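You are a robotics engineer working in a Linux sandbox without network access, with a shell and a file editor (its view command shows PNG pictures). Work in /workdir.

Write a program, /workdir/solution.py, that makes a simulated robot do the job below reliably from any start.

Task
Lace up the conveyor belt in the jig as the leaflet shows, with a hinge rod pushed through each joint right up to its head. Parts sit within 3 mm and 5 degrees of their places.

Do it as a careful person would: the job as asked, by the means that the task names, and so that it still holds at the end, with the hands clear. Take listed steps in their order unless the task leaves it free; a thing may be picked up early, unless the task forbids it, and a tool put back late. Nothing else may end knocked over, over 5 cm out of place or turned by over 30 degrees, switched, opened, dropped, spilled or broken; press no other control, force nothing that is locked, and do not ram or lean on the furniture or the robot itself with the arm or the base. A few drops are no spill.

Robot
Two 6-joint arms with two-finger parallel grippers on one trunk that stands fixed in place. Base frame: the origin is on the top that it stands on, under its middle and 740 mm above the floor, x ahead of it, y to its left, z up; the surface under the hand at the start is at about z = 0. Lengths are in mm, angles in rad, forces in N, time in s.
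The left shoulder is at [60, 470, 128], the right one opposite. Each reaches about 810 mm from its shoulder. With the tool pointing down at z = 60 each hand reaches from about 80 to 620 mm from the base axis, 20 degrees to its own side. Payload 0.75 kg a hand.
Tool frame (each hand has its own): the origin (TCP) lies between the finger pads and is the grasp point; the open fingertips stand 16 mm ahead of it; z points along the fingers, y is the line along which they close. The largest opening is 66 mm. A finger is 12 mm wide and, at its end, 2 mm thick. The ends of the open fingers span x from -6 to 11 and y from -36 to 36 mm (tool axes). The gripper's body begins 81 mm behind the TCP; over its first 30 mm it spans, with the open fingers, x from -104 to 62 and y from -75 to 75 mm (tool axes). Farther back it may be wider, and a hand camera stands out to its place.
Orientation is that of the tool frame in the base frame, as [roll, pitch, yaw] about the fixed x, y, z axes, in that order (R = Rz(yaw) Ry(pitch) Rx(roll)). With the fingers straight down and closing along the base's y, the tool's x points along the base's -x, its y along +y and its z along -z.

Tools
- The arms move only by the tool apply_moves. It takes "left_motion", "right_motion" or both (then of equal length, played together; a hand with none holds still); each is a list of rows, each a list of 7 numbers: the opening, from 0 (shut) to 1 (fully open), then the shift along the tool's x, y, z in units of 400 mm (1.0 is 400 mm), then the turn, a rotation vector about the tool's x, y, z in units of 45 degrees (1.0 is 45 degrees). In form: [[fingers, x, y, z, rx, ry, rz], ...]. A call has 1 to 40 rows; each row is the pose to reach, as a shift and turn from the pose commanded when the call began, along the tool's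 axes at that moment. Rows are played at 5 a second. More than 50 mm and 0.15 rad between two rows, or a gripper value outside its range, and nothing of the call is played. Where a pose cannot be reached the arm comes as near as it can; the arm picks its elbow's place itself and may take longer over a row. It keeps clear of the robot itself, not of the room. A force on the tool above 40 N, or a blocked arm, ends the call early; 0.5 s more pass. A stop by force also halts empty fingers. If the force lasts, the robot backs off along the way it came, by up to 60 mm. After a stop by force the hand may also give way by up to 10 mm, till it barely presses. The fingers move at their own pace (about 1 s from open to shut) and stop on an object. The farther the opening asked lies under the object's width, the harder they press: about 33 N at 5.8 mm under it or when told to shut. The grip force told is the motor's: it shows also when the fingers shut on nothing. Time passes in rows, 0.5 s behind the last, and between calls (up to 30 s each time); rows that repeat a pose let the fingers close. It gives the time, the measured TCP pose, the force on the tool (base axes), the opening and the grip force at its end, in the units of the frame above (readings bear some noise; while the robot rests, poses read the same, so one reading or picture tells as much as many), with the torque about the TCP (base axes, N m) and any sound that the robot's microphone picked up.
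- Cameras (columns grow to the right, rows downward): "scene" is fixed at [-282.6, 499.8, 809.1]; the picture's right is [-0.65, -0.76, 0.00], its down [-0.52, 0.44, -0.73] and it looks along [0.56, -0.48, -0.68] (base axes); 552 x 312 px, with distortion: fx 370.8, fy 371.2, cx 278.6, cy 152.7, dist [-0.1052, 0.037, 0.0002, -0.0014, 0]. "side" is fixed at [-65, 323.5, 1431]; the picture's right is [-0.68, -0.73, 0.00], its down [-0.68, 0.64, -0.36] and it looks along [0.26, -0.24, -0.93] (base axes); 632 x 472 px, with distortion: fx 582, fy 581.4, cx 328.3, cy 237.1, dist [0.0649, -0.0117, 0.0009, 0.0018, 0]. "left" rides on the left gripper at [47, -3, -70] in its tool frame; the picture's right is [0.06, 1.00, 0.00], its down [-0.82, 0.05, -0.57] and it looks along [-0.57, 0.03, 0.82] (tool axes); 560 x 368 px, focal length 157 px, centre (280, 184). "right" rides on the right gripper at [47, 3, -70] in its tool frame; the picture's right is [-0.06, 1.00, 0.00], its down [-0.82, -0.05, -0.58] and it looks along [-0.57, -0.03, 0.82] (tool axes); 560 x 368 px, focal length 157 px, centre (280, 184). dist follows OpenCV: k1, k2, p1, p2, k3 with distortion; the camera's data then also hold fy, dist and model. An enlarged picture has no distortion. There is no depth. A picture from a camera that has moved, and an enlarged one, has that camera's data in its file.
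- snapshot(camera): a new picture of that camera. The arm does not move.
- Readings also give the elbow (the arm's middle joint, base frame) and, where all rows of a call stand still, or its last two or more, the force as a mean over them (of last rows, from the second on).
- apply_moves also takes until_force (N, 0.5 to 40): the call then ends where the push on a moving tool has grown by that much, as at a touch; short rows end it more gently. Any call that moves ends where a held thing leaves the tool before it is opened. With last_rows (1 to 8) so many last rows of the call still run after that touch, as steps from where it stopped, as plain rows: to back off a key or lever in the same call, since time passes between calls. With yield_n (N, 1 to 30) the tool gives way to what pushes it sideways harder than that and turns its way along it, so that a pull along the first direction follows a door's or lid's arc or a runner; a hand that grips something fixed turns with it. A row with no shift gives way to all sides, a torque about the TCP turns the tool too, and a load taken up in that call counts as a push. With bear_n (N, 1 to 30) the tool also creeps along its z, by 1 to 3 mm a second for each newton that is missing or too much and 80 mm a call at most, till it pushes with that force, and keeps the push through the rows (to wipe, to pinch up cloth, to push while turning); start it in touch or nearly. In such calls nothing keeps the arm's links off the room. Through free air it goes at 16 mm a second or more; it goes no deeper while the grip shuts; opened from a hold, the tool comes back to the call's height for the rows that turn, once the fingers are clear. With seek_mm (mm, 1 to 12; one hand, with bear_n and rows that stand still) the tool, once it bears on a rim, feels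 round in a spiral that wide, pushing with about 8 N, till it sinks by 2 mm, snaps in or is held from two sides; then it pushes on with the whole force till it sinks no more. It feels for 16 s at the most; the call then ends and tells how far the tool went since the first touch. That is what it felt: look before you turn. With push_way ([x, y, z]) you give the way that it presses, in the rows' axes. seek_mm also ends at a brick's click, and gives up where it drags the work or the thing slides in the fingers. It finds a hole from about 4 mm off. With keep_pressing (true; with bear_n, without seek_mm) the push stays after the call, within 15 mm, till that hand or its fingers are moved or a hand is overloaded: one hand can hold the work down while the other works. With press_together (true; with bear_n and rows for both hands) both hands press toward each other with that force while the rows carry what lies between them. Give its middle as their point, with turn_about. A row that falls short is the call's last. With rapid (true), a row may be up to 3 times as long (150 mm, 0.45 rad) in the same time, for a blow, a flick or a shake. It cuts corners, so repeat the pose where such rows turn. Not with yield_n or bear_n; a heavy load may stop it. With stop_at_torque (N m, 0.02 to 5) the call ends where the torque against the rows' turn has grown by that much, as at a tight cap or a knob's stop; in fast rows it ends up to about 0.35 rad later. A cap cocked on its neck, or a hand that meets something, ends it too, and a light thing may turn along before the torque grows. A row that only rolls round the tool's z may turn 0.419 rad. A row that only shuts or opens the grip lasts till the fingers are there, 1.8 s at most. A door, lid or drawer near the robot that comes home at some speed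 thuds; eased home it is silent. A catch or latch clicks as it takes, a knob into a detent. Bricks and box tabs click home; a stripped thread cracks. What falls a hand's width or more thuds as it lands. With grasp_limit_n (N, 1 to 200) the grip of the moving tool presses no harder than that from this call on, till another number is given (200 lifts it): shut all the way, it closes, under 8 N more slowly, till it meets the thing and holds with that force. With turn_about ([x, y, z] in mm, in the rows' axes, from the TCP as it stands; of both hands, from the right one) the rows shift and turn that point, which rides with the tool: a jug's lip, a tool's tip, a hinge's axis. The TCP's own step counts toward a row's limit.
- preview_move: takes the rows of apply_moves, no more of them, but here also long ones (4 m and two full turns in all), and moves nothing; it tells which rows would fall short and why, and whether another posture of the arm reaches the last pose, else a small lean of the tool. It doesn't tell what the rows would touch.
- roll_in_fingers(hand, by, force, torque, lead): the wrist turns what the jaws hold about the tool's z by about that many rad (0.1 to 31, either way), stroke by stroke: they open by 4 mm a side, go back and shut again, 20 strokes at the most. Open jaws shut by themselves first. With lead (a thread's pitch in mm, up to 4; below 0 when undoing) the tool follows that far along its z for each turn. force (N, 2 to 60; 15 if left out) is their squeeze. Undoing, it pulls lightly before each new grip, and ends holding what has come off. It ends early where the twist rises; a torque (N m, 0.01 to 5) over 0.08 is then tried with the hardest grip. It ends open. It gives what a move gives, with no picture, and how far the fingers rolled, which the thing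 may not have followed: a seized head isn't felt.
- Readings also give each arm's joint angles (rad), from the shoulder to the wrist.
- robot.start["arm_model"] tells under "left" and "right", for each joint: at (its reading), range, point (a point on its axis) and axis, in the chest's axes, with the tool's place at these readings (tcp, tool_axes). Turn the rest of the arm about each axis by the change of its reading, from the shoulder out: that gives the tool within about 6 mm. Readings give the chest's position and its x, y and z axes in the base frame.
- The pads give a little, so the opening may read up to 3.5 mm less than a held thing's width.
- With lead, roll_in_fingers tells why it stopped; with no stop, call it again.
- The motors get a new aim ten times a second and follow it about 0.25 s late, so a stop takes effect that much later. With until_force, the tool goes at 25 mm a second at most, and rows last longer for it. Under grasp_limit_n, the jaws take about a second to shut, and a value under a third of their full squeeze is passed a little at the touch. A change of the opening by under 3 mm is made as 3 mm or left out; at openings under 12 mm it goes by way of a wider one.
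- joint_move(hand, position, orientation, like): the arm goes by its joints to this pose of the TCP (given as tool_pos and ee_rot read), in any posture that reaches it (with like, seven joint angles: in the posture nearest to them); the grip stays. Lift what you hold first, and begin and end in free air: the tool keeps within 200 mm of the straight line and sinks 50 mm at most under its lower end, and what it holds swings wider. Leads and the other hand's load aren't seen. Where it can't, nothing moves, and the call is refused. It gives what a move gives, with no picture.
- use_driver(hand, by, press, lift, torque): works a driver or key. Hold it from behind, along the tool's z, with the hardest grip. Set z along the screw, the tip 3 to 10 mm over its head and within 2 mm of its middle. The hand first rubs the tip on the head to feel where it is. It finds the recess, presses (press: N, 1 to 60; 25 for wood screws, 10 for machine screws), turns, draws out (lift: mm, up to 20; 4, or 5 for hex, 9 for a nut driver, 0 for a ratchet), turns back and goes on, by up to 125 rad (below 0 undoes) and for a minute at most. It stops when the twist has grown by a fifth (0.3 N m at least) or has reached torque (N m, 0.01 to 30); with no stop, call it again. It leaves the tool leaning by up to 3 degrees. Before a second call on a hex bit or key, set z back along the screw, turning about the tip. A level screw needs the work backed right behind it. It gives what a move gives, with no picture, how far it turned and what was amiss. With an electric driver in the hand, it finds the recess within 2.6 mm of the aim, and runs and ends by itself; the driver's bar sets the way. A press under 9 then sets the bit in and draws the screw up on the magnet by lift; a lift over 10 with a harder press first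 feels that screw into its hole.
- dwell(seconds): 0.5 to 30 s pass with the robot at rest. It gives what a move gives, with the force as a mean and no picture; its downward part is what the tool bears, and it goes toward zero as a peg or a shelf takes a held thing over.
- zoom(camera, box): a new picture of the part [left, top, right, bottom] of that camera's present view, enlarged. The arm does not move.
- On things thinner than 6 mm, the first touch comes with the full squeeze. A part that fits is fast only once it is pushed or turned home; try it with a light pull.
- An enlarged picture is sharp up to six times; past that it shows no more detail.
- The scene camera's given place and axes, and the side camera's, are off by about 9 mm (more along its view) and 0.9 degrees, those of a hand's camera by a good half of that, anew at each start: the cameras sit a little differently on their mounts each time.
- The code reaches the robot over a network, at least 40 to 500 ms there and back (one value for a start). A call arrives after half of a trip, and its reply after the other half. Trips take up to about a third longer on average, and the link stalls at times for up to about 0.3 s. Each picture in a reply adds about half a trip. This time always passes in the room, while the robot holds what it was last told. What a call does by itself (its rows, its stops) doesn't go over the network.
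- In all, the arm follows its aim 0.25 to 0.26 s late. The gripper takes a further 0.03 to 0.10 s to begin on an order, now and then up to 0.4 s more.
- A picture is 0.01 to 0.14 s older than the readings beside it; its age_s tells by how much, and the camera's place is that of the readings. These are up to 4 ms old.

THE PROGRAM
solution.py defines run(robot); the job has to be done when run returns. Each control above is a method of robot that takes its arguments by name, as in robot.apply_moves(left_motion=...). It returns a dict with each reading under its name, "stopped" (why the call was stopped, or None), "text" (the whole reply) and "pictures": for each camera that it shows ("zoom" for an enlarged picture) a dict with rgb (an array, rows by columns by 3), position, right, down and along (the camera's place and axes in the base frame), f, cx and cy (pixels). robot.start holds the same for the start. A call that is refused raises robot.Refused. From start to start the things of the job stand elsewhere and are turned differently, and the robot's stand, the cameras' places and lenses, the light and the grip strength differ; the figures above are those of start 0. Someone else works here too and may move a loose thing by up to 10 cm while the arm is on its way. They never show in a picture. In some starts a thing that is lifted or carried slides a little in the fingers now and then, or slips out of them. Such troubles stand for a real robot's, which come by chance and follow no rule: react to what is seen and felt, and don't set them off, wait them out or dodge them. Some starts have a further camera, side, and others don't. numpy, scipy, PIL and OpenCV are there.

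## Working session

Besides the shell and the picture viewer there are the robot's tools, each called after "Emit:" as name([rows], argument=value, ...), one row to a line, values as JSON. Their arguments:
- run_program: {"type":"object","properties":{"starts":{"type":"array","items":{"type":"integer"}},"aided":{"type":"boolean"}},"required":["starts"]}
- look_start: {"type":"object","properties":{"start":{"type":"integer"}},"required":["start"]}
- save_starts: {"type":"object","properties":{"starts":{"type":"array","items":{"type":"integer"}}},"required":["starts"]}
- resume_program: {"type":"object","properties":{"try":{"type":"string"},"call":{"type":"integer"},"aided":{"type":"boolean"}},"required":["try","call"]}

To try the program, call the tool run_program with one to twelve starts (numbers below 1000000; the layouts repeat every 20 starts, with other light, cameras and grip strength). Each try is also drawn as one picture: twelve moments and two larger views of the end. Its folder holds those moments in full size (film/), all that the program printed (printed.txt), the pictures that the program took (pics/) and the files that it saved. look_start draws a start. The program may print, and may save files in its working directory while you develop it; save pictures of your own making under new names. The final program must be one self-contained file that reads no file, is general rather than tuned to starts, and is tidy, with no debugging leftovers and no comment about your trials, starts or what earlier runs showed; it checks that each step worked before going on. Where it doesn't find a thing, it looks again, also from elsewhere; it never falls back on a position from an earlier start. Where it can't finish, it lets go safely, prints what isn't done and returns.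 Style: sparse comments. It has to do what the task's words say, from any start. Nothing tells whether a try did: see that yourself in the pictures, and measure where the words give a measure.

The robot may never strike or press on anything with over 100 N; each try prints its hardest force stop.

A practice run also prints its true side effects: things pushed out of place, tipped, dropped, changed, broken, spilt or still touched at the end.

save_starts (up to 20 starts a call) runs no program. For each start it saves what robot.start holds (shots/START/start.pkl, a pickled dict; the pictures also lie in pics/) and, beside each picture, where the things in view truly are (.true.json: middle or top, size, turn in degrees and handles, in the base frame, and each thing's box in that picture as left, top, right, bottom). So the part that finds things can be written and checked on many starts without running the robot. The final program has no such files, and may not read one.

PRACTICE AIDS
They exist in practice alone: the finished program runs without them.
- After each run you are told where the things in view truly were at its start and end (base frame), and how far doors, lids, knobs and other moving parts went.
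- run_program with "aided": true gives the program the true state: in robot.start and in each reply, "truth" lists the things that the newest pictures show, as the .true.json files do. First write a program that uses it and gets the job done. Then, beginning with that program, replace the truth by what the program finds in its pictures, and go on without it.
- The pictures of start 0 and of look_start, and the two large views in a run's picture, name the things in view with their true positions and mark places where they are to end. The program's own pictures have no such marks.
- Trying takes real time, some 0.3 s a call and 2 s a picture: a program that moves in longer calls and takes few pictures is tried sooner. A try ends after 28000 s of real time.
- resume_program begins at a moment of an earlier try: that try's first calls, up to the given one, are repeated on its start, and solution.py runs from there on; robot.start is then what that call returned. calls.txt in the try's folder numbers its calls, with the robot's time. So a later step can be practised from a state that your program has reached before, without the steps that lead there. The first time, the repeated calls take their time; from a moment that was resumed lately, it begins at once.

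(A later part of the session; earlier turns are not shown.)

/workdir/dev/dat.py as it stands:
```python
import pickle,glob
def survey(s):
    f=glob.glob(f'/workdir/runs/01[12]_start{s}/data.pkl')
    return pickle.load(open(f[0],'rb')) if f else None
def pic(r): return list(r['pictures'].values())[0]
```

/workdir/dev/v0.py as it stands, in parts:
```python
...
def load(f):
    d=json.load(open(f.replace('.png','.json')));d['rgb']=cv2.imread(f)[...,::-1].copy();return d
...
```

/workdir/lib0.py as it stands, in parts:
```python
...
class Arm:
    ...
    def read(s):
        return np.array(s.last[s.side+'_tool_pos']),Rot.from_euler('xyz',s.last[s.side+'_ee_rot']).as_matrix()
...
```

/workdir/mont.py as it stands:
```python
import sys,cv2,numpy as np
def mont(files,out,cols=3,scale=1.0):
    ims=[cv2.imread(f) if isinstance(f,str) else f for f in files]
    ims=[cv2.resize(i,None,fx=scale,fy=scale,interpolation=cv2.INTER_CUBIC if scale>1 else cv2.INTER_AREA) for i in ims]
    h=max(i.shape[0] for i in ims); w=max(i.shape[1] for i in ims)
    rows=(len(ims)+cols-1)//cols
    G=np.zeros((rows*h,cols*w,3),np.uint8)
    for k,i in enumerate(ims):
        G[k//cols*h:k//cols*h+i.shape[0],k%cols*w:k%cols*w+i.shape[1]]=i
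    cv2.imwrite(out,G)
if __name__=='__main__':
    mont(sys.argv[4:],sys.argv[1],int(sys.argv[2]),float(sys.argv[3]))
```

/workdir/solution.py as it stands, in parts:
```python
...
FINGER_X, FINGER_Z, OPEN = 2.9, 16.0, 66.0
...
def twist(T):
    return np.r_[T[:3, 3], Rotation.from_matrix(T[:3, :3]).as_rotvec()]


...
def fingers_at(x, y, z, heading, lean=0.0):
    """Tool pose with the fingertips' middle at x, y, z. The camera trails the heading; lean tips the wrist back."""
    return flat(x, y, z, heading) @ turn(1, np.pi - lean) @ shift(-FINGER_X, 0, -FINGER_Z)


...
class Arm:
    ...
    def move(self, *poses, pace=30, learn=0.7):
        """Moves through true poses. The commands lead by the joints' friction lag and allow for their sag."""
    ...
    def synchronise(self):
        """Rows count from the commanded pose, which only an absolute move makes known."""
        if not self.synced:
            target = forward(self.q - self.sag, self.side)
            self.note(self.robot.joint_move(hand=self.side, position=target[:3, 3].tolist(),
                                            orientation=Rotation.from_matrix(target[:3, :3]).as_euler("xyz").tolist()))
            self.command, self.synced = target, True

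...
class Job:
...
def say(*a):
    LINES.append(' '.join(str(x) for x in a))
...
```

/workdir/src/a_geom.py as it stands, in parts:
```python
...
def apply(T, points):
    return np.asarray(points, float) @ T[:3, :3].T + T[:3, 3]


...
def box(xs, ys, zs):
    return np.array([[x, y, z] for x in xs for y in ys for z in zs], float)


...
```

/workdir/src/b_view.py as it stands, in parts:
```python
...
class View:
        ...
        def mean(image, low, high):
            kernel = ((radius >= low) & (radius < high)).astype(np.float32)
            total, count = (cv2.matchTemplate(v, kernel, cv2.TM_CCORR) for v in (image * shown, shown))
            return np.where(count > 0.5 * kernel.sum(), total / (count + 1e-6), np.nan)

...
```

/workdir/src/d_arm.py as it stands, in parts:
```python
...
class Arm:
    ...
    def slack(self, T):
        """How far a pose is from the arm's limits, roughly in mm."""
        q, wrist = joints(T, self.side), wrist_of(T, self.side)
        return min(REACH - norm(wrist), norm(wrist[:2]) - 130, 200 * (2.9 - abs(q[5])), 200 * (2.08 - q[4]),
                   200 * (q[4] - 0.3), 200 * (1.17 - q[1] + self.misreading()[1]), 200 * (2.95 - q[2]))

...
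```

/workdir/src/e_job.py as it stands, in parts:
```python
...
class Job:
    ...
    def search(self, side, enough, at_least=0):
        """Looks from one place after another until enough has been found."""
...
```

View /workdir/pics/a.png

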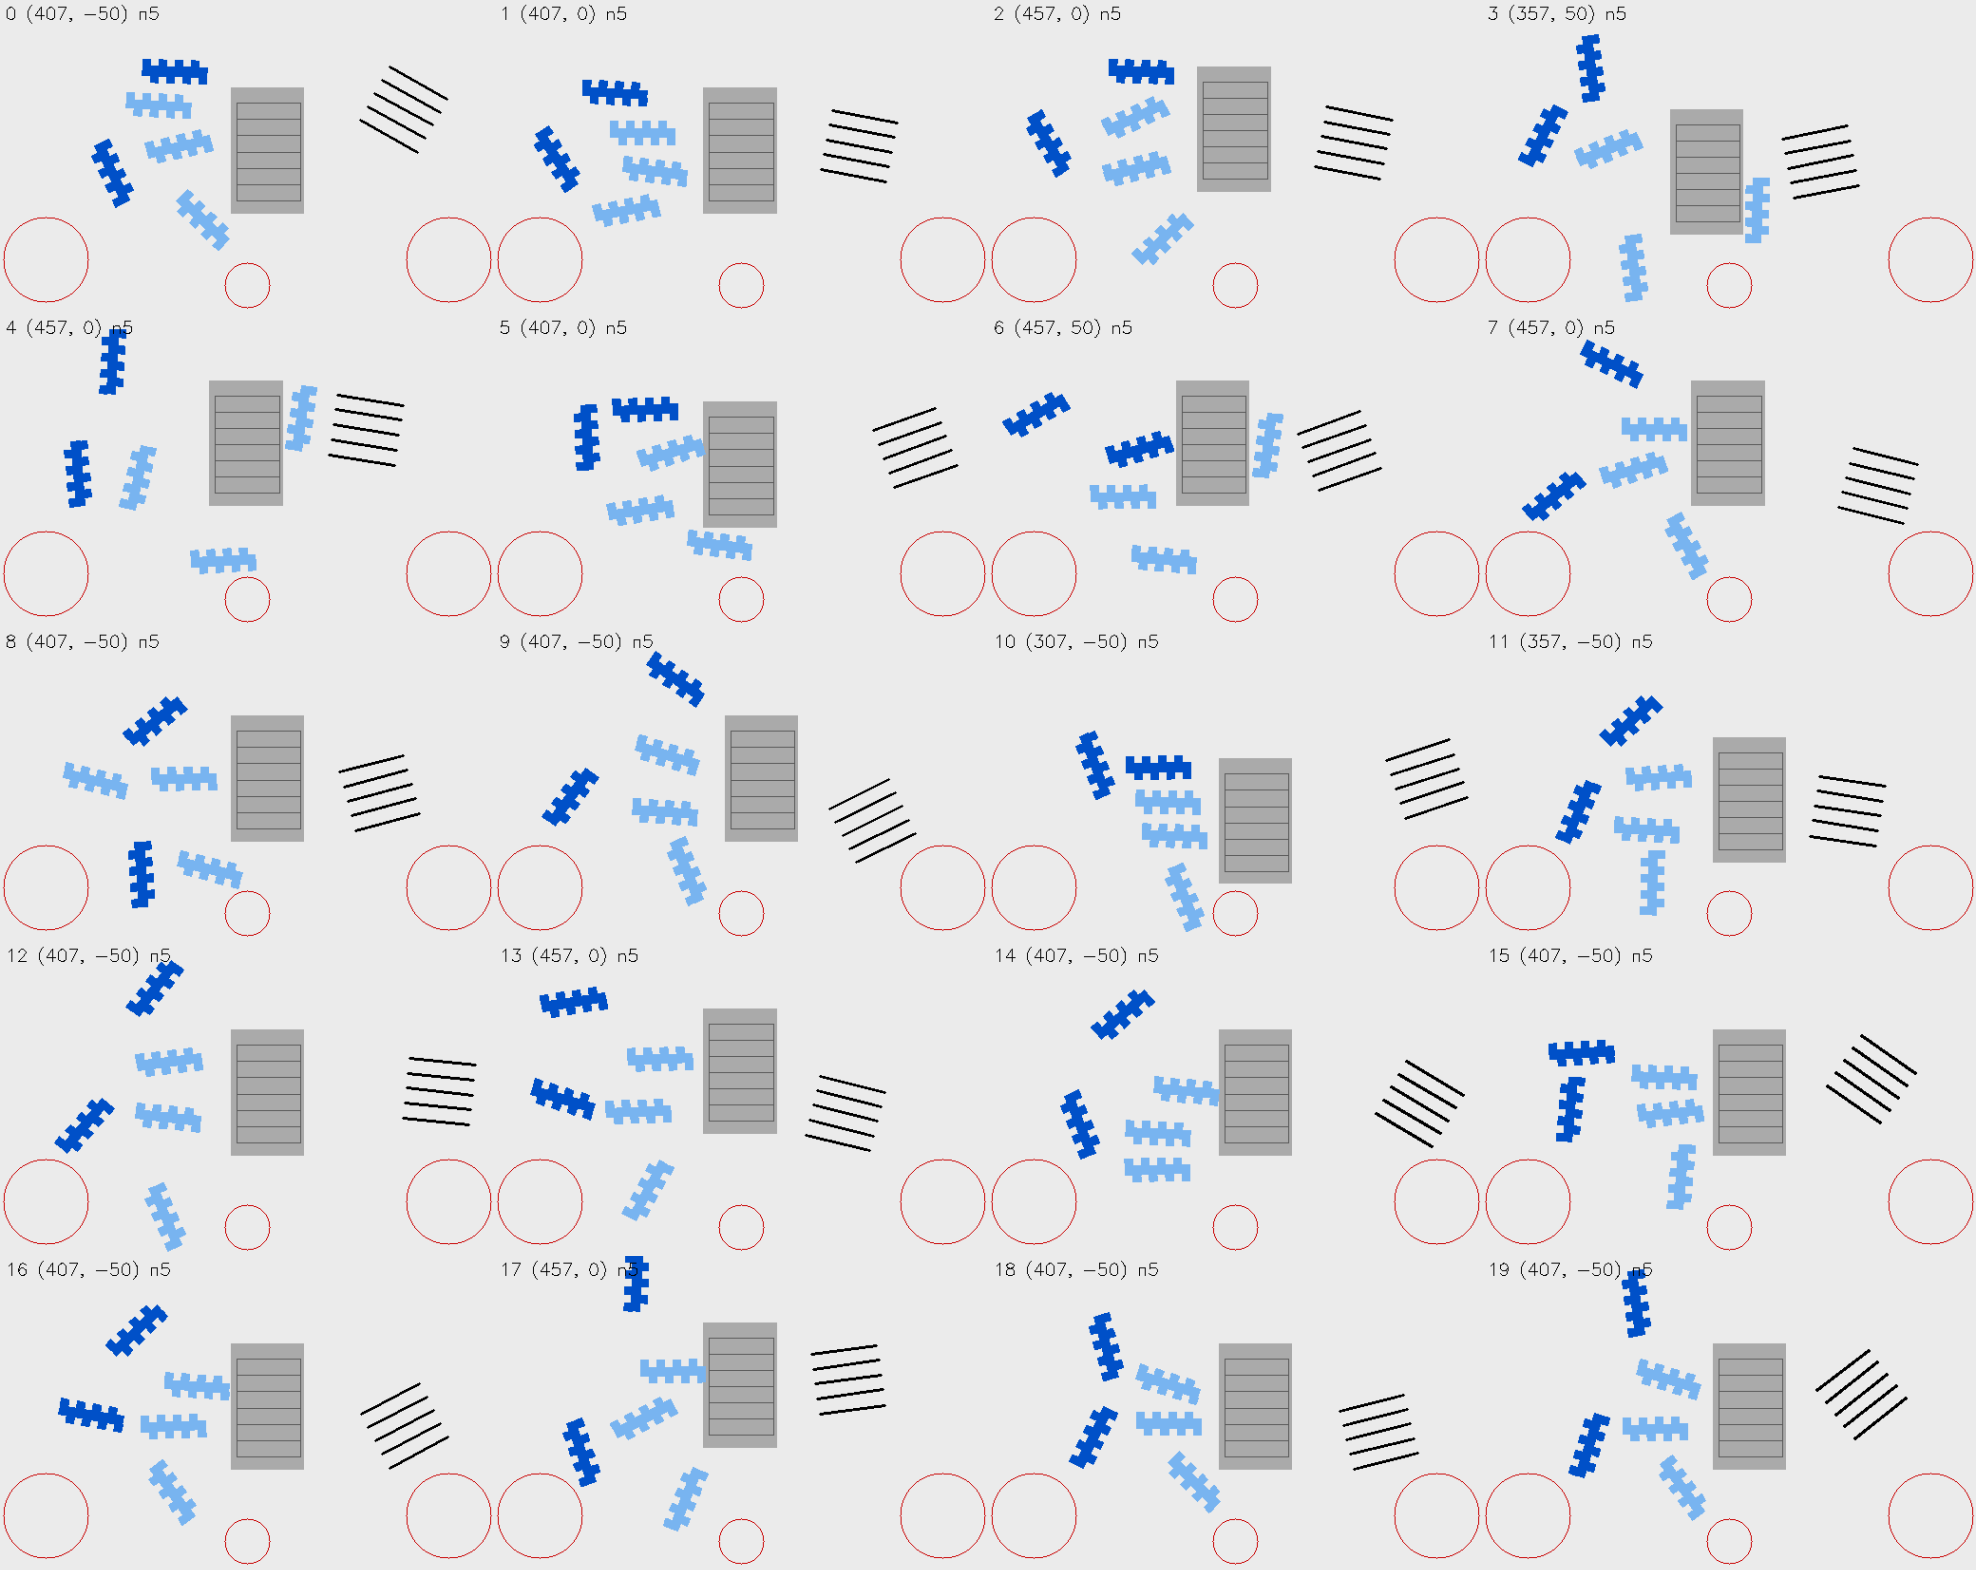

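```bash
cd /workdir
cat > exp.py <<'E'
import sys,glob
s=''.join(open(f).read() for f in sorted(glob.glob('/workdir/src/[a-z]_*.py')))
s+='\n'+open(sys.argv[1]).read()
open('/workdir/solution.py','w').write(s);compile(s,'solution.py','exec')
E
cat > e6.py <<'E'
def _run(robot):
    job=Job(robot);L,R=job.arms['left'],job.arms['right']
    for a in (L,R): a.synchronise()
    def prev(arm,poses):
        rows=[[arm.opening/OPEN,*twist(inv(arm.command)@T)/np.repeat([400,np.pi/4],3)] for T in poses]
        try: return robot.preview_move(**{arm.side+'_motion':np.array(rows).tolist()})
        except robot.Refused as e: return {'text':'REFUSED '+str(e)}
    R.move(fingers_at(300,-300,200,np.pi/2,0))
    # right camera looks toward +y
    R.move(fingers_at(300,-170,230,np.pi/2,1.1))
    L.move(fingers_at(300,400,230,-np.pi/2,0))
    for n,h in enumerate((0,-45,-90,-135,-180)):
        L.move(fingers_at(320,170,130,np.radians(h),0))
        p=robot.snapshot(camera='right')['pictures']['right']
        p=robot.zoom(camera='right',box=[170,0,400,200])['pictures']['zoom']
        cv2.imwrite(f'h{n}.png',p['rgb'][...,::-1])
        p=robot.zoom(camera='scene',box=[180,90,360,230])['pictures']['zoom']
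        cv2.imwrite(f's{n}.png',p['rgb'][...,::-1])
    R.move(fingers_at(300,-400,260,np.pi/2,0))
    L.opening=18
    L.move(fingers_at(250,100,130,-np.pi,0))
    for x in (150,100,50):
        r=prev(L,[fingers_at(x,0,40,np.pi,0)]); say(x,{k:v for k,v in r.items() if k!='pictures'})
    r=prev(L,[fingers_at(x,0,40,np.pi,0) for x in range(250,40,-10)]); say(x,{k:v for k,v in r.items() if k!='pictures'})
    p=robot.zoom(camera='scene',box=[260,130,460,312])['pictures']['zoom'];cv2.imwrite(f's9.png',p['rgb'][...,::-1])
E
python exp.py e6.py
```

```text
(no output)
```

Emit:
run_program(starts=[10])

```text
start 10: the program ran to its end; ended at 35 s after 32 calls; force stops 0; side effects: none; picture: runs/017_start10/film.png
truly, at the start (base frame, mm): flight module middle [347.0, 328.0, 26.0], turned 20.0 degrees; hinge rod middle [247.0, -470.0, 25.0], turned 18.0 degrees; flat belt module middle [38.0, 119.0, 8.0], turned -158.0 degrees; hinge rod middle [282.0, -459.0, 25.0], turned -162.0 degrees; flat belt module middle [181.0, 142.0, 8.0], turned -92.0 degrees; hinge rod middle [315.0, -448.0, 25.0], turned -162.0 degrees; flight module middle [341.0, 180.0, 26.0], turned -89.0 degrees; hinge rod middle [348.0, -438.0, 25.0], turned -162.0 degrees; flat belt module middle [260.0, 157.0, 8.0], turned -91.0 degrees; hinge rod middle [382.0, -427.0, 25.0], turned -162.0 degrees; rod rack middle [315.0, -449.0, 13.0], turned -72.0 degrees; leaflet middle [489.0, -75.0, 133.0], turned -90.0 degrees
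truly, at the end (base frame, mm): flight module middle [347.0, 328.0, 26.0], turned 20.0 degrees; hinge rod middle [247.0, -470.0, 25.0], turned 18.0 degrees; flat belt module middle [38.0, 119.0, 8.0], turned -158.0 degrees; hinge rod middle [282.0, -459.0, 25.0], turned -162.0 degrees; flat belt module middle [181.0, 142.0, 8.0], turned -92.0 degrees; hinge rod middle [315.0, -448.0, 25.0], turned -162.0 degrees; flight module middle [341.0, 180.0, 26.0], turned -89.0 degrees; hinge rod middle [348.0, -438.0, 25.0], turned -162.0 degrees; flat belt module middle [260.0, 157.0, 8.0], turned -91.0 degrees; hinge rod middle [382.0, -427.0, 25.0], turned -162.0 degrees; rod rack middle [315.0, -449.0, 13.0], turned -72.0 degrees; leaflet middle [489.0, -75.0, 133.0], turned -90.0 degrees
```

```bash
cd /workdir/runs/017_start10 && cat log.txt | cut -c1-2500; python ../../mont.py /workdir/pics/a.png 4 .85 h0.png h1.png h2.png h3.png h4.png s0.png s2.png s9.png
```

```text
150 {'stopped': None, 'text': 'every row is in reach', 'every row is in reach': ''}
100 {'stopped': None, 'text': "left hand would fall short: row 1 (row 1: the arm would meet the robot's body; short by 14.0 mm and 0.0 rad; no clear posture reaches the last pose from here; it does with the tool turned by [-0.192, 0.192, 0.0] rad about the base axes)", 'left hand would fall short': "row 1 (row 1: the arm would meet the robot's body; short by 14.0 mm and 0.0 rad; no clear posture reaches the last pose from here; it does with the tool turned by [-0.192, 0.192, 0.0] rad about the base axes)"}
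50 {'stopped': None, 'text': "left hand would fall short: row 1 (row 1: the arm would meet the robot's body; short by 62.0 mm and 0.0 rad; no clear posture reaches the last pose from here)", 'left hand would fall short': "row 1 (row 1: the arm would meet the robot's body; short by 62.0 mm and 0.0 rad; no clear posture reaches the last pose from here)"}
50 {'stopped': None, 'text': "left hand would fall short: row 16, 17, 18, 19, 20, 21 (row 16: the arm would meet the robot's body; short by 12.0 mm and 0.0 rad; no clear posture reaches the last pose from here)", 'left hand would fall short': "row 16, 17, 18, 19, 20, 21 (row 16: the arm would meet the robot's body; short by 12.0 mm and 0.0 rad; no clear posture reaches the last pose from here)"}
```

View /workdir/pics/a.png

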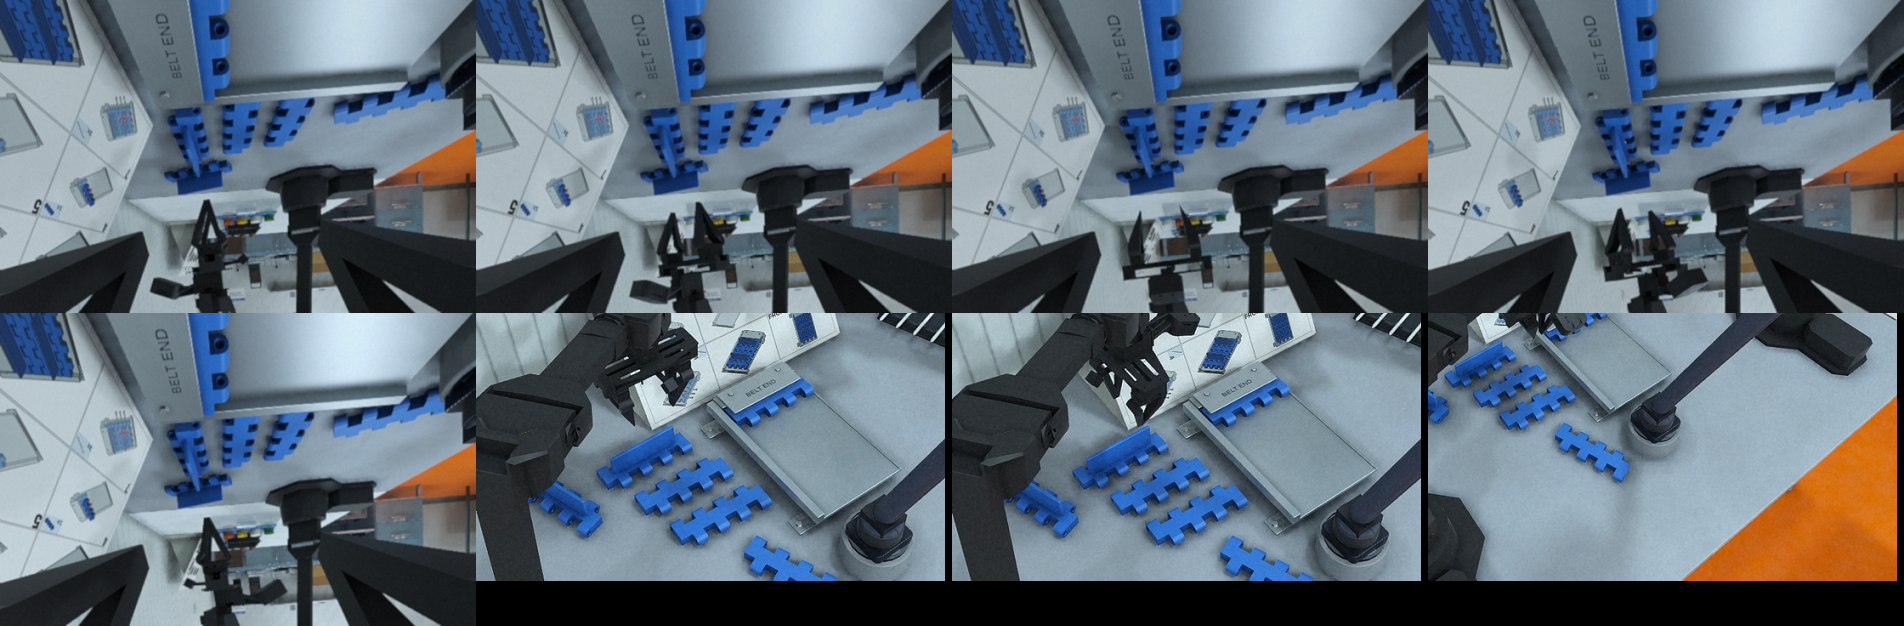

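```bash
cd /workdir && cat > e7.py <<'E'
import re
def _run(robot):
    job=Job(robot);L,R=job.arms['left'],job.arms['right']
    for a in (L,R): a.synchronise()
    def prev(arm,poses):
        rows=[[arm.opening/OPEN,*twist(inv(arm.command)@T)/np.repeat([400,np.pi/4],3)] for T in poses]
        try: return robot.r.preview_move(**{arm.side+'_motion':np.array(rows).tolist()})['text']
        except robot.Refused as e: return 'REFUSED '+str(e)
    out=[]
    L.opening=36;R.opening=34
    for h in range(-300,60,20):
        T0=fingers_at(250,200,140,np.radians(h),0)
        if L.slack(T0)<0: continue
        L.move(T0)
        for c,az,z,lean,d0 in [((0,0),0,32,0,200),((0,0),0,32,-15,220),((0,0),45,4,0,200),((0,0),90,4,-15,220),((0,0),60,4,15,220),((60,470),-45,4,0,260),((60,470),-70,4,-15,260),((60,470),-10,21,10,260)]:
            ds=d0-4*np.arange(40)
            poses=[fingers_at(c[0]+d*np.cos(np.radians(az)),c[1]+d*np.sin(np.radians(az)),z,np.radians(h),np.radians(lean)) for d in ds]
            t=prev(L,poses);out.append((c,az,z,lean,h,ds,t))
    pickle.dump(out,open('probe.pkl','wb'))
    say(robot.start['arm_model'])
E
python exp.py e7.py
```

```text
(no output)
```

Emit:
run_program(starts=[10])

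```text
start 10: the program ran to its end; ended at 60 s after 157 calls; force stops 0; side effects: none; picture: runs/018_start10/film.png
truly, at the start (base frame, mm): flight module middle [347.0, 328.0, 26.0], turned 20.0 degrees; hinge rod middle [247.0, -470.0, 25.0], turned 18.0 degrees; flat belt module middle [38.0, 119.0, 8.0], turned -158.0 degrees; hinge rod middle [282.0, -459.0, 25.0], turned -162.0 degrees; flat belt module middle [181.0, 142.0, 8.0], turned -92.0 degrees; hinge rod middle [315.0, -448.0, 25.0], turned -162.0 degrees; flight module middle [341.0, 180.0, 26.0], turned -89.0 degrees; hinge rod middle [348.0, -438.0, 25.0], turned -162.0 degrees; flat belt module middle [260.0, 157.0, 8.0], turned -91.0 degrees; hinge rod middle [382.0, -427.0, 25.0], turned -162.0 degrees; rod rack middle [315.0, -449.0, 13.0], turned -72.0 degrees; leaflet middle [489.0, -75.0, 133.0], turned -90.0 degrees
truly, at the end (base frame, mm): flight module middle [347.0, 328.0, 26.0], turned 20.0 degrees; hinge rod middle [247.0, -470.0, 25.0], turned 18.0 degrees; flat belt module middle [38.0, 119.0, 8.0], turned -158.0 degrees; hinge rod middle [282.0, -459.0, 25.0], turned -162.0 degrees; flat belt module middle [181.0, 142.0, 8.0], turned -92.0 degrees; hinge rod middle [315.0, -448.0, 25.0], turned -162.0 degrees; flight module middle [341.0, 180.0, 26.0], turned -89.0 degrees; hinge rod middle [348.0, -438.0, 25.0], turned -162.0 degrees; flat belt module middle [260.0, 157.0, 8.0], turned -91.0 degrees; hinge rod middle [382.0, -427.0, 25.0], turned -162.0 degrees; rod rack middle [315.0, -449.0, 13.0], turned -72.0 degrees; leaflet middle [489.0, -75.0, 133.0], turned -90.0 degrees
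```

```bash
cd /workdir/runs/018_start10 && cat log.txt | cut -c1-1500; python - <<'E'
import pickle,re,collections
o=pickle.load(open('probe.pkl','rb'))
tab=collections.defaultdict(list);why=collections.Counter()
for c,az,z,lean,h,ds,t in o:
    m=re.search(r'\(row (\d+): ([^;]*)',t)
    if m: why[m.group(2)]+=1
    tab[(c,az,z,lean)].append((f"{ds[int(m.group(1))-1]}"+('' if 'body' in m.group(2) else '?')) if m else ('-' if 'every' in t else 'R'))
print(' '*26,*[f'{h:5d}' for h in sorted({x[4] for x in o})])
for k,v in tab.items(): print(f'{str(k):26}',*[f'{x:>5}' for x in v])
print(why)
E
```

```text
{'left': {'at': [0.33039, -0.2618, 0.0, 1.76523, -0.00017, 1.65614, 0.3283], 'range': [[-3.05433, 3.05433], [-1.81514, 1.22173], [0.0, 0.0], [0.03491, 3.10669], [-3.05433, 3.05433], [-1.8326, 2.19911], [-3.05433, 3.05433]], 'point': [[60.0, 470.0, -48.0], [60.0, 470.0, 0.0], [60.0, 470.0, 0.0], [40.9, 476.5, 305.2], [229.7, 411.8, 318.7], [324.1, 379.4, 325.4], [322.3, 380.1, 220.7]], 'axis': [[0.0, 0.0, -1.0], [0.3244, 0.9459, 0.0], [0.0, 0.0, 0.0], [0.3244, 0.9459, 0.0], [-0.9438, 0.3237, -0.0674], [0.3244, 0.9459, 0.0002], [0.0169, -0.006, 0.9998]], 'slides': [False, False, False, False, False, False, False], 'tcp': [320.8, 380.6, 125.7], 'tool_axes': [[-0.9999, 0.0012, 0.0161], [0.0013, 1.0, 0.006], [-0.0161, 0.006, -0.9999]]}, 'right': {'at': [-0.00087, -0.06493, 0.0, 1.73364, 0.0014, 1.49295, -0.00611], 'range': [[-3.05433, 3.05433], [-1.81514, 1.22173], [0.0, 0.0], [0.03491, 3.10669], [-3.05433, 3.05433], [-1.8326, 2.19911], [-3.05433, 3.05433]], 'point': [[60.0, -470.0, -48.0], [60.0, -470.0, 0.0], [60.0, -470.0, 0.0], [99.9, -470.0, 303.3], [299.0, -470.2, 283.7], [398.5, -470.3, 274.0], [396.4, -470.1, 169.2]], 'axis': [[0.0, 0.0, 1.0], [0.0009, 1.0, 0.0], [0.0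, 0.0, 0.0], [0.0009, 1.0, 0.0], [0.9952, -0.0009, -0.0977], [0.001, 1.0, 0.0014], [-0.02, 0.0015, -0.9998]], 'slides': [False, False, False, False, False, False, False], 'tcp': [394.6, -470.0, 74.3], 'tool_axes': [[-0.9998, -0.0043, 0.0192], [-0.0043, 1.0, 0.0015], [-0.0192, 0.0015, -0.9998]]}}
                            -300  -280  -260  -220  -200  -180  -160  -140  -120  -100   -80   -60   -40   -20     0    20    40
((0, 0), 0, 32, 0)            76    84  168?    72    96   108    96    72    80    84    84    76    72    60    64    60    72
((0, 0), 0, 32, -15)          72    76  156?    92   112   152   112    92    96    84    76    72    64     -     -     -    64
((0, 0), 45, 4, 0)            76    76  188?   100   100    88   108   124   112    84    92   104   100    92    84    76    84
((0, 0), 90, 4, -15)           -  220?  220?    76    84   100   112   112   100   168   168   100   112   112    96    84    76
((0, 0), 60, 4, 15)          112    96  220?   104    88    84    72    84    84    72    76    84    88   104   112    96   104
((60, 470), -45, 4, 0)       160   164   156   156   156   164   164   156   160   160   152   136   136   152   160   160   156
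((60, 470), -70, 4, -15)     180   220   232   220   184   180   172   152   136   124   112   116   132   144   144   148   168
((60, 470), -10, 21, 10)     164   152   152  260?  260?   124   136   144   152   152   156   164   160   148   144   152   164
Counter({"the arm would meet the robot's body": 124, 'joint 6 at its end (1 is at the shoulder)': 8})
```

```bash
cd /workdir/runs/016_start5 && grep -v "^  \[" log.txt | cut -c1-330 | head -70; python - <<'E'
import pickle,numpy as np
R,L=pickle.load(open('rec.pkl','rb'))
for i,(n,kw,r) in enumerate(R):
    if r.get('stopped') and 'left the tool' in str(r['stopped']):
        for j in range(i-4,i+1):
            n,kw,r=R[j];print(j,n,len(list(kw.values())[0]) if n=='apply_moves' else '',r.get('time_s'),r.get('left_tool_pos'),r.get('left_grip_width'),r.get('left_grasp_force'),r.get('stopped'))
        print(r['text'])
E
```

```text
route [59.5]
route [46.6]
route [54.]
route [18.2]
route [22.9]
route [51.6]
route [36.6]
route [35.5]
map rod[ 314. -505.  110.]0 rod[ 348. -492.  110.]0 rod[ 381. -480.  110.]0 rod[ 446. -456.  110.]0 end[407.  -1.  -1.]0 flat[131.  49. 172.]-200 rod[ 413. -468.  110.]0 flight[385. 357.  92.]118 flat[213. 232.   8.]-3 flat[347. 160.  16.]-32 flight[448. 219.   2.]123
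grip left [385.3 356.9  92.2] [-27.9   9.5  18.7 180.  -15.   -0. ] room 18 slack 74
route [5.5]
pick err [-0.2 -0.9 -0.3]
width 17.8
STOP 27 stopped in row 3 (left hand): the held thing left the tool; the commanded pose is now the measured one time_s: 58.8
left_tool_pos: [376.2, 338.2, 34.4]
left_ee_rot: [3.116, -0.33, 1.581]
left_ft_force: [-1.8, 0.8, -0.7]
left_moment: [-0.02, -0.13, 0.0]
left_grip_width: 0.0
left_grasp_force: 24.4
left_joint angles: [0.562, 0.243, 0.0, 1.979, -0.326, 1.103, -0.829]
left_elbow: [170.1, 401.1, 405.0]
rig
SETBACK add_module (1,) the left arm was stopped
grip left [448.2 218.4   1.6] [-27.9   9.5  18.7 180.  -15.   -0. ] room 19 slack 73
route [5.5]
pick err [ 0.1  0.6 -0.1]
width 17.8
hold 0.92 n 304 [-0.5  1.5 -0.5 -0.  -0.6 -0.1] w 17.8 tip 
route [4.1]
hold 0.86 n 287 [ 0.1 -0.   0.   0.  -0.   0. ] w 17.8 tip 
hover [-27.1  -0.   26.5   0.5  -0.2  -0.2]
hold 0.91 n 300 [ 0.   0.   0.  -0.1 -0.   0. ] w 17.8 tip 
hold 0.91 n 297 [ 0.  0. -0.  0. -0.  0.] w 17.8 tip 
seen [-23.   -0.1   0.8   0.3  -0.1   0.1]
slide [-19.9  -0.4   0.6  -0.1   0.2   0.1]
slide -9 0.2 [-10.1   0.6  -0.3  -0.2   0.1  -0.1]
slide 3 0 [-1.3 -1.5  0.2  0.1  0.5 -0.2]
route [4.2]
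placed True [ 0.4 -0.7  0.1 -0.  -0.   0.1]
route [25.4]
route [14.4]
rod pick err [ 0.6 -0.4  0.1]
width 4.8
route [4.1]
hold 1.00 n 71 [-0.1 -0.   0.6 -0.  -0.1  0. ] w 4.5 tip [1 1 1 1]
tip [-10.2  -0.3  25.2  -0.6  -0.4  -0.3]
mouth 0.94 1.5 -0.5
bore [-30.5  -0.9   5.   -0.    0.1  -0.3]
run [-21.9  -0.8   1.2   0.1  -0.1  -0.1]
run [-14.7   0.5  -0.2   0.1   0.2   0.3]
run [-10.3   0.6  -0.    0.2  -0.   -0. ]
hold 0.99 n 70 [ 0.   0.  -0.1 -0.  -0.1 -0. ] w 4.5 tip [1 1 1 1]
mouth 1.02 0.0 -0.25
aimed [-10.2   0.6   0.2   0.2  -0.1  -0. ]
in 8 0 0 [ 7.7 -0.5  0.9 -0.2 -0.1  0. ] [-6.0, -5.2, 0.8]
in 24 0 0 [24.7  0.2 -0.1 -0.1 -0.1 -0.1] [-6.8, -6.7, 0.2]
in 43 0 0 [44.5 -0.1 -0.1 -0.1 -0.1 -0.1] [-5.2, -5.9, 0.1]
in 62 0 0 [62.  -0.7  0.2 -0.1 -0.  -0.1] [-5.8, -6.6, -0.6]
in 81 0 0 [82.1 -0.   0.1 -0.2 -0.  -0.1] [-6.4, -6.7, 0.3]
in 100 0 0 [100.2  -0.9  -0.5  -0.1   0.1  -0. ] [-5.8, -6.6, -0.2]
in 117 0 0 [117.7  -0.6  -0.7  -0.1   0.2  -0. ] [-6.0, -8.2, -1.2]
head 0.94 n 15 [-33.4  -0.    0. ]
gap 33.354140130674786 True
push 46 [ 1.6 -1.2 -1.3] [-4.2, -5.9, 1.0]
push 38 [-0.8 -0.7 -0.4] [-5.9, -7.4, 0.3]
push 3 [0.3 0.8 0.1] [-6.7, -7.8, -0.1]
push -5 [ 3.4 -5.9 -0.9] [-7.5, -12.0, -0.3]
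head 0.90 n 12 [-0.3  0.2  0. ]
gap 0.28527493151395333 True
23 snapshot  None None None None None
24 apply_moves 5 54.3 [376.6, 336.2, 21.1] 36.0 0.1 None
25 snapshot  None None None None None
26 apply_moves 2 56.6 [376.7, 337.6, 20.7] 17.8 31.1 None
27 apply_moves 3 58.8 [376.2, 338.2, 34.4] 0.0 24.4 stopped in row 3 (left hand): the held thing left the tool; the commanded pose is now the measured one
time_s: 58.8
left_tool_pos: [376.2, 338.2, 34.4]
left_ee_rot: [3.116, -0.33, 1.581]
left_ft_force: [-1.8, 0.8, -0.7]
left_moment: [-0.02, -0.13, 0.0]
left_grip_width: 0.0
left_grasp_force: 24.4
left_joint angles: [0.562, 0.243, 0.0, 1.979, -0.326, 1.103, -0.829]
left_elbow: [170.1, 401.1, 405.0]
right_tool_pos: [296.6, -393.4, 279.2]
right_ee_rot: [-3.114, -0.176, -1.611]
right_ft_force: [1.8, 1.0, 2.7]
right_moment: [-0.01, 0.1, 0.02]
right_grip_width: 66.0
right_grasp_force: 0.0
right_joint angles: [0.449, -0.323, 0.0, 1.745, -0.173, 1.775, -1.117]
right_elbow: [25.0, -487.0, 430.9]
left joints allow a turn about the tool's z of: [2.094, -3.84]
chest position: [0.0, -0.1, 128.0]
chest axes: [[1.0, 0.0, 0.0], [0.0, 1.0, 0.0], [0.0, 0.0, 1.0]]
stopped in row 3 (left hand): the held thing left the tool; the commanded pose is now the measured one
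100 snapshot  None None None None None
101 apply_moves 2 187.5 [189.6, 243.6, 19.3] 17.5 31.1 None
102 apply_moves 3 188.9 [189.0, 245.7, 34.3] 17.5 30.9 None
103 snapshot  None None None None None
104 apply_moves 13 192.0 [222.1, 165.0, 76.7] 0.0 24.1 stopped in row 6 (left hand): the held thing left the tool; the commanded pose is now the measured one
time_s: 192.0
left_tool_pos: [222.1, 165.0, 76.7]
left_ee_rot: [-3.098, -0.316, 0.046]
left_ft_force: [-0.9, 1.3, 0.1]
left_moment: [-0.08, -0.03, -0.07]
left_grip_width: 0.0
left_grasp_force: 24.1
left_joint angles: [1.264, 0.059, 0.0, 2.065, -0.377, 1.011, -1.625]
left_elbow: [83.0, 396.9, 424.1]
right_tool_pos: [302.0, -391.6, 281.9]
right_ee_rot: [-3.102, -0.176, -1.632]
right_ft_force: [3.0, 0.7, 1.8]
right_moment: [0.0, 0.08, -0.01]
right_grip_width: 0.0
right_grasp_force: 23.5
right_joint angles: [0.449, -0.307, 0.0, 1.723, -0.178, 1.775, -1.096]
right_elbow: [28.9, -485.1, 432.1]
left joints allow a turn about the tool's z of: [1.396, -4.538]
chest position: [0.0, -0.1, 128.0]
chest axes: [[1.0, 0.0, 0.0], [0.0, 1.0, 0.0], [0.0, 0.0, 1.0]]
stopped in row 6 (left hand): the held thing left the tool; the commanded pose is now the measured one
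```

```bash
cd /workdir/dev && export OPENBLAS_NUM_THREADS=1 && cat > p1.py <<'E'
from load import *
import pickle,re
from scipy.optimize import differential_evolution
o=pickle.load(open('../runs/018_start10/probe.pkl','rb'))
def lattice(xs,ys,zs,gap=13):
    return box(*(np.linspace(a,b,int((b-a)/gap+1.99)) for a,b in (xs,ys,zs)))
def hand(opening):
    z=np.arange(16,-75,-10.);lv=[16,-5,-22,-45,-74]
    def at(v): return np.interp(-z,-np.array(lv),v)
    f=[np.c_[at(x),s*(opening/2+at(y)),z] for x in ((-2,-10,-16,-24,-28),(8,12,14,18,28)) for y in ((0,0,3,6,6),(2,11,20,30,42)) for s in (1,-1)]
    return np.vstack(f+[lattice((-25,25),(-75,75),(-81,-81)),lattice((-104,-40),(-23,23),(-111,-81),15),lattice((38,62),(-23,23),(-81,-62),20),lattice((-35,35),(-35,35),(-200,-130),70)])
H=hand(36);D={0:[],1:[]}
for c,az,z,lean,h,ds,t in o:
    m=re.search(r'\(row (\d+): ([^;]*)',t)
    if m and 'body' in m.group(2):
        d=ds[int(m.group(1))-1]+2
        D[c[0]>0].append((apply(fingers_at(d*np.cos(np.radians(az)),d*np.sin(np.radians(az)),z,np.radians(h),np.radians(lean)),H),(az,z,lean,h)))
def cyl(P,x,r,top):
    a=np.hypot(P[...,0]-x,P[...,1])-r;b=P[...,2]-top
    return (np.hypot(np.maximum(a,0),np.maximum(b,0))+np.minimum(np.maximum(a,b),0)).min(-1)
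for k in (0,1):
    P=np.array([d[0] for d in D[k]])
    f=lambda p:np.minimum.reduce([cyl(P,0,p[0],p[1]),cyl(P,0,p[2],p[3]),cyl(P,p[5]*(k==0),p[4],999)])
    r=differential_evolution(lambda p:np.mean(np.sqrt(f(p)**2+4)),[(30,130),(10,90),(20,100),(60,140),(5,90),(-40,5)],seed=1,maxiter=60,popsize=12)
    print(r.x,r.fun);e=f(r.x);import itertools
    for key,g in itertools.groupby(sorted(zip([d[1] for d in D[k]],e)),lambda x:x[0][:3]): print(key,np.round([x[1] for x in g]).astype(int))
E
python p1.py
```

```text
[ 57.8   33.26  27.35 101.46   6.92   4.09] 3.1498524925427893
(0, 32, -15) [ 0  0  0 -1 -2 -1  0  1 -1  0  0  0  0]
(0, 32, 0) [ 1  0  1  4 -6  4  1  0 -1  0  1  1 -1  1 -1  1]
(45, 4, 0) [-11  -5   0   0   1   0   0  -4   0   0   0   0   0   1 -12  -1]
(60, 4, 15) [  5 -13   2   2   1  -5   2   0  -5  -1   1   2   2  -1   0  -5]
(90, 4, -15) [-2  1  2  5 -3  1  5  5  1 -3  5  1  1 -2]
[106.87  84.77  72.07 101.     5.04 -15.09] 3.0666446092665867
(-70, 4, -15) [-2  0 -3  0 -1  5  8  0 -3  3  0  4  6  3 -8 -8 -3]
(-45, 4, 0) [-1 -1 -1  0  0  0 -1 -1 -1 -1 -3 -3 -3 -3  0 -1 -1]
(-10, 21, 10) [ 2  1  0  2  0 -2  0  1 -2  2  3  3  0  2  2]
```

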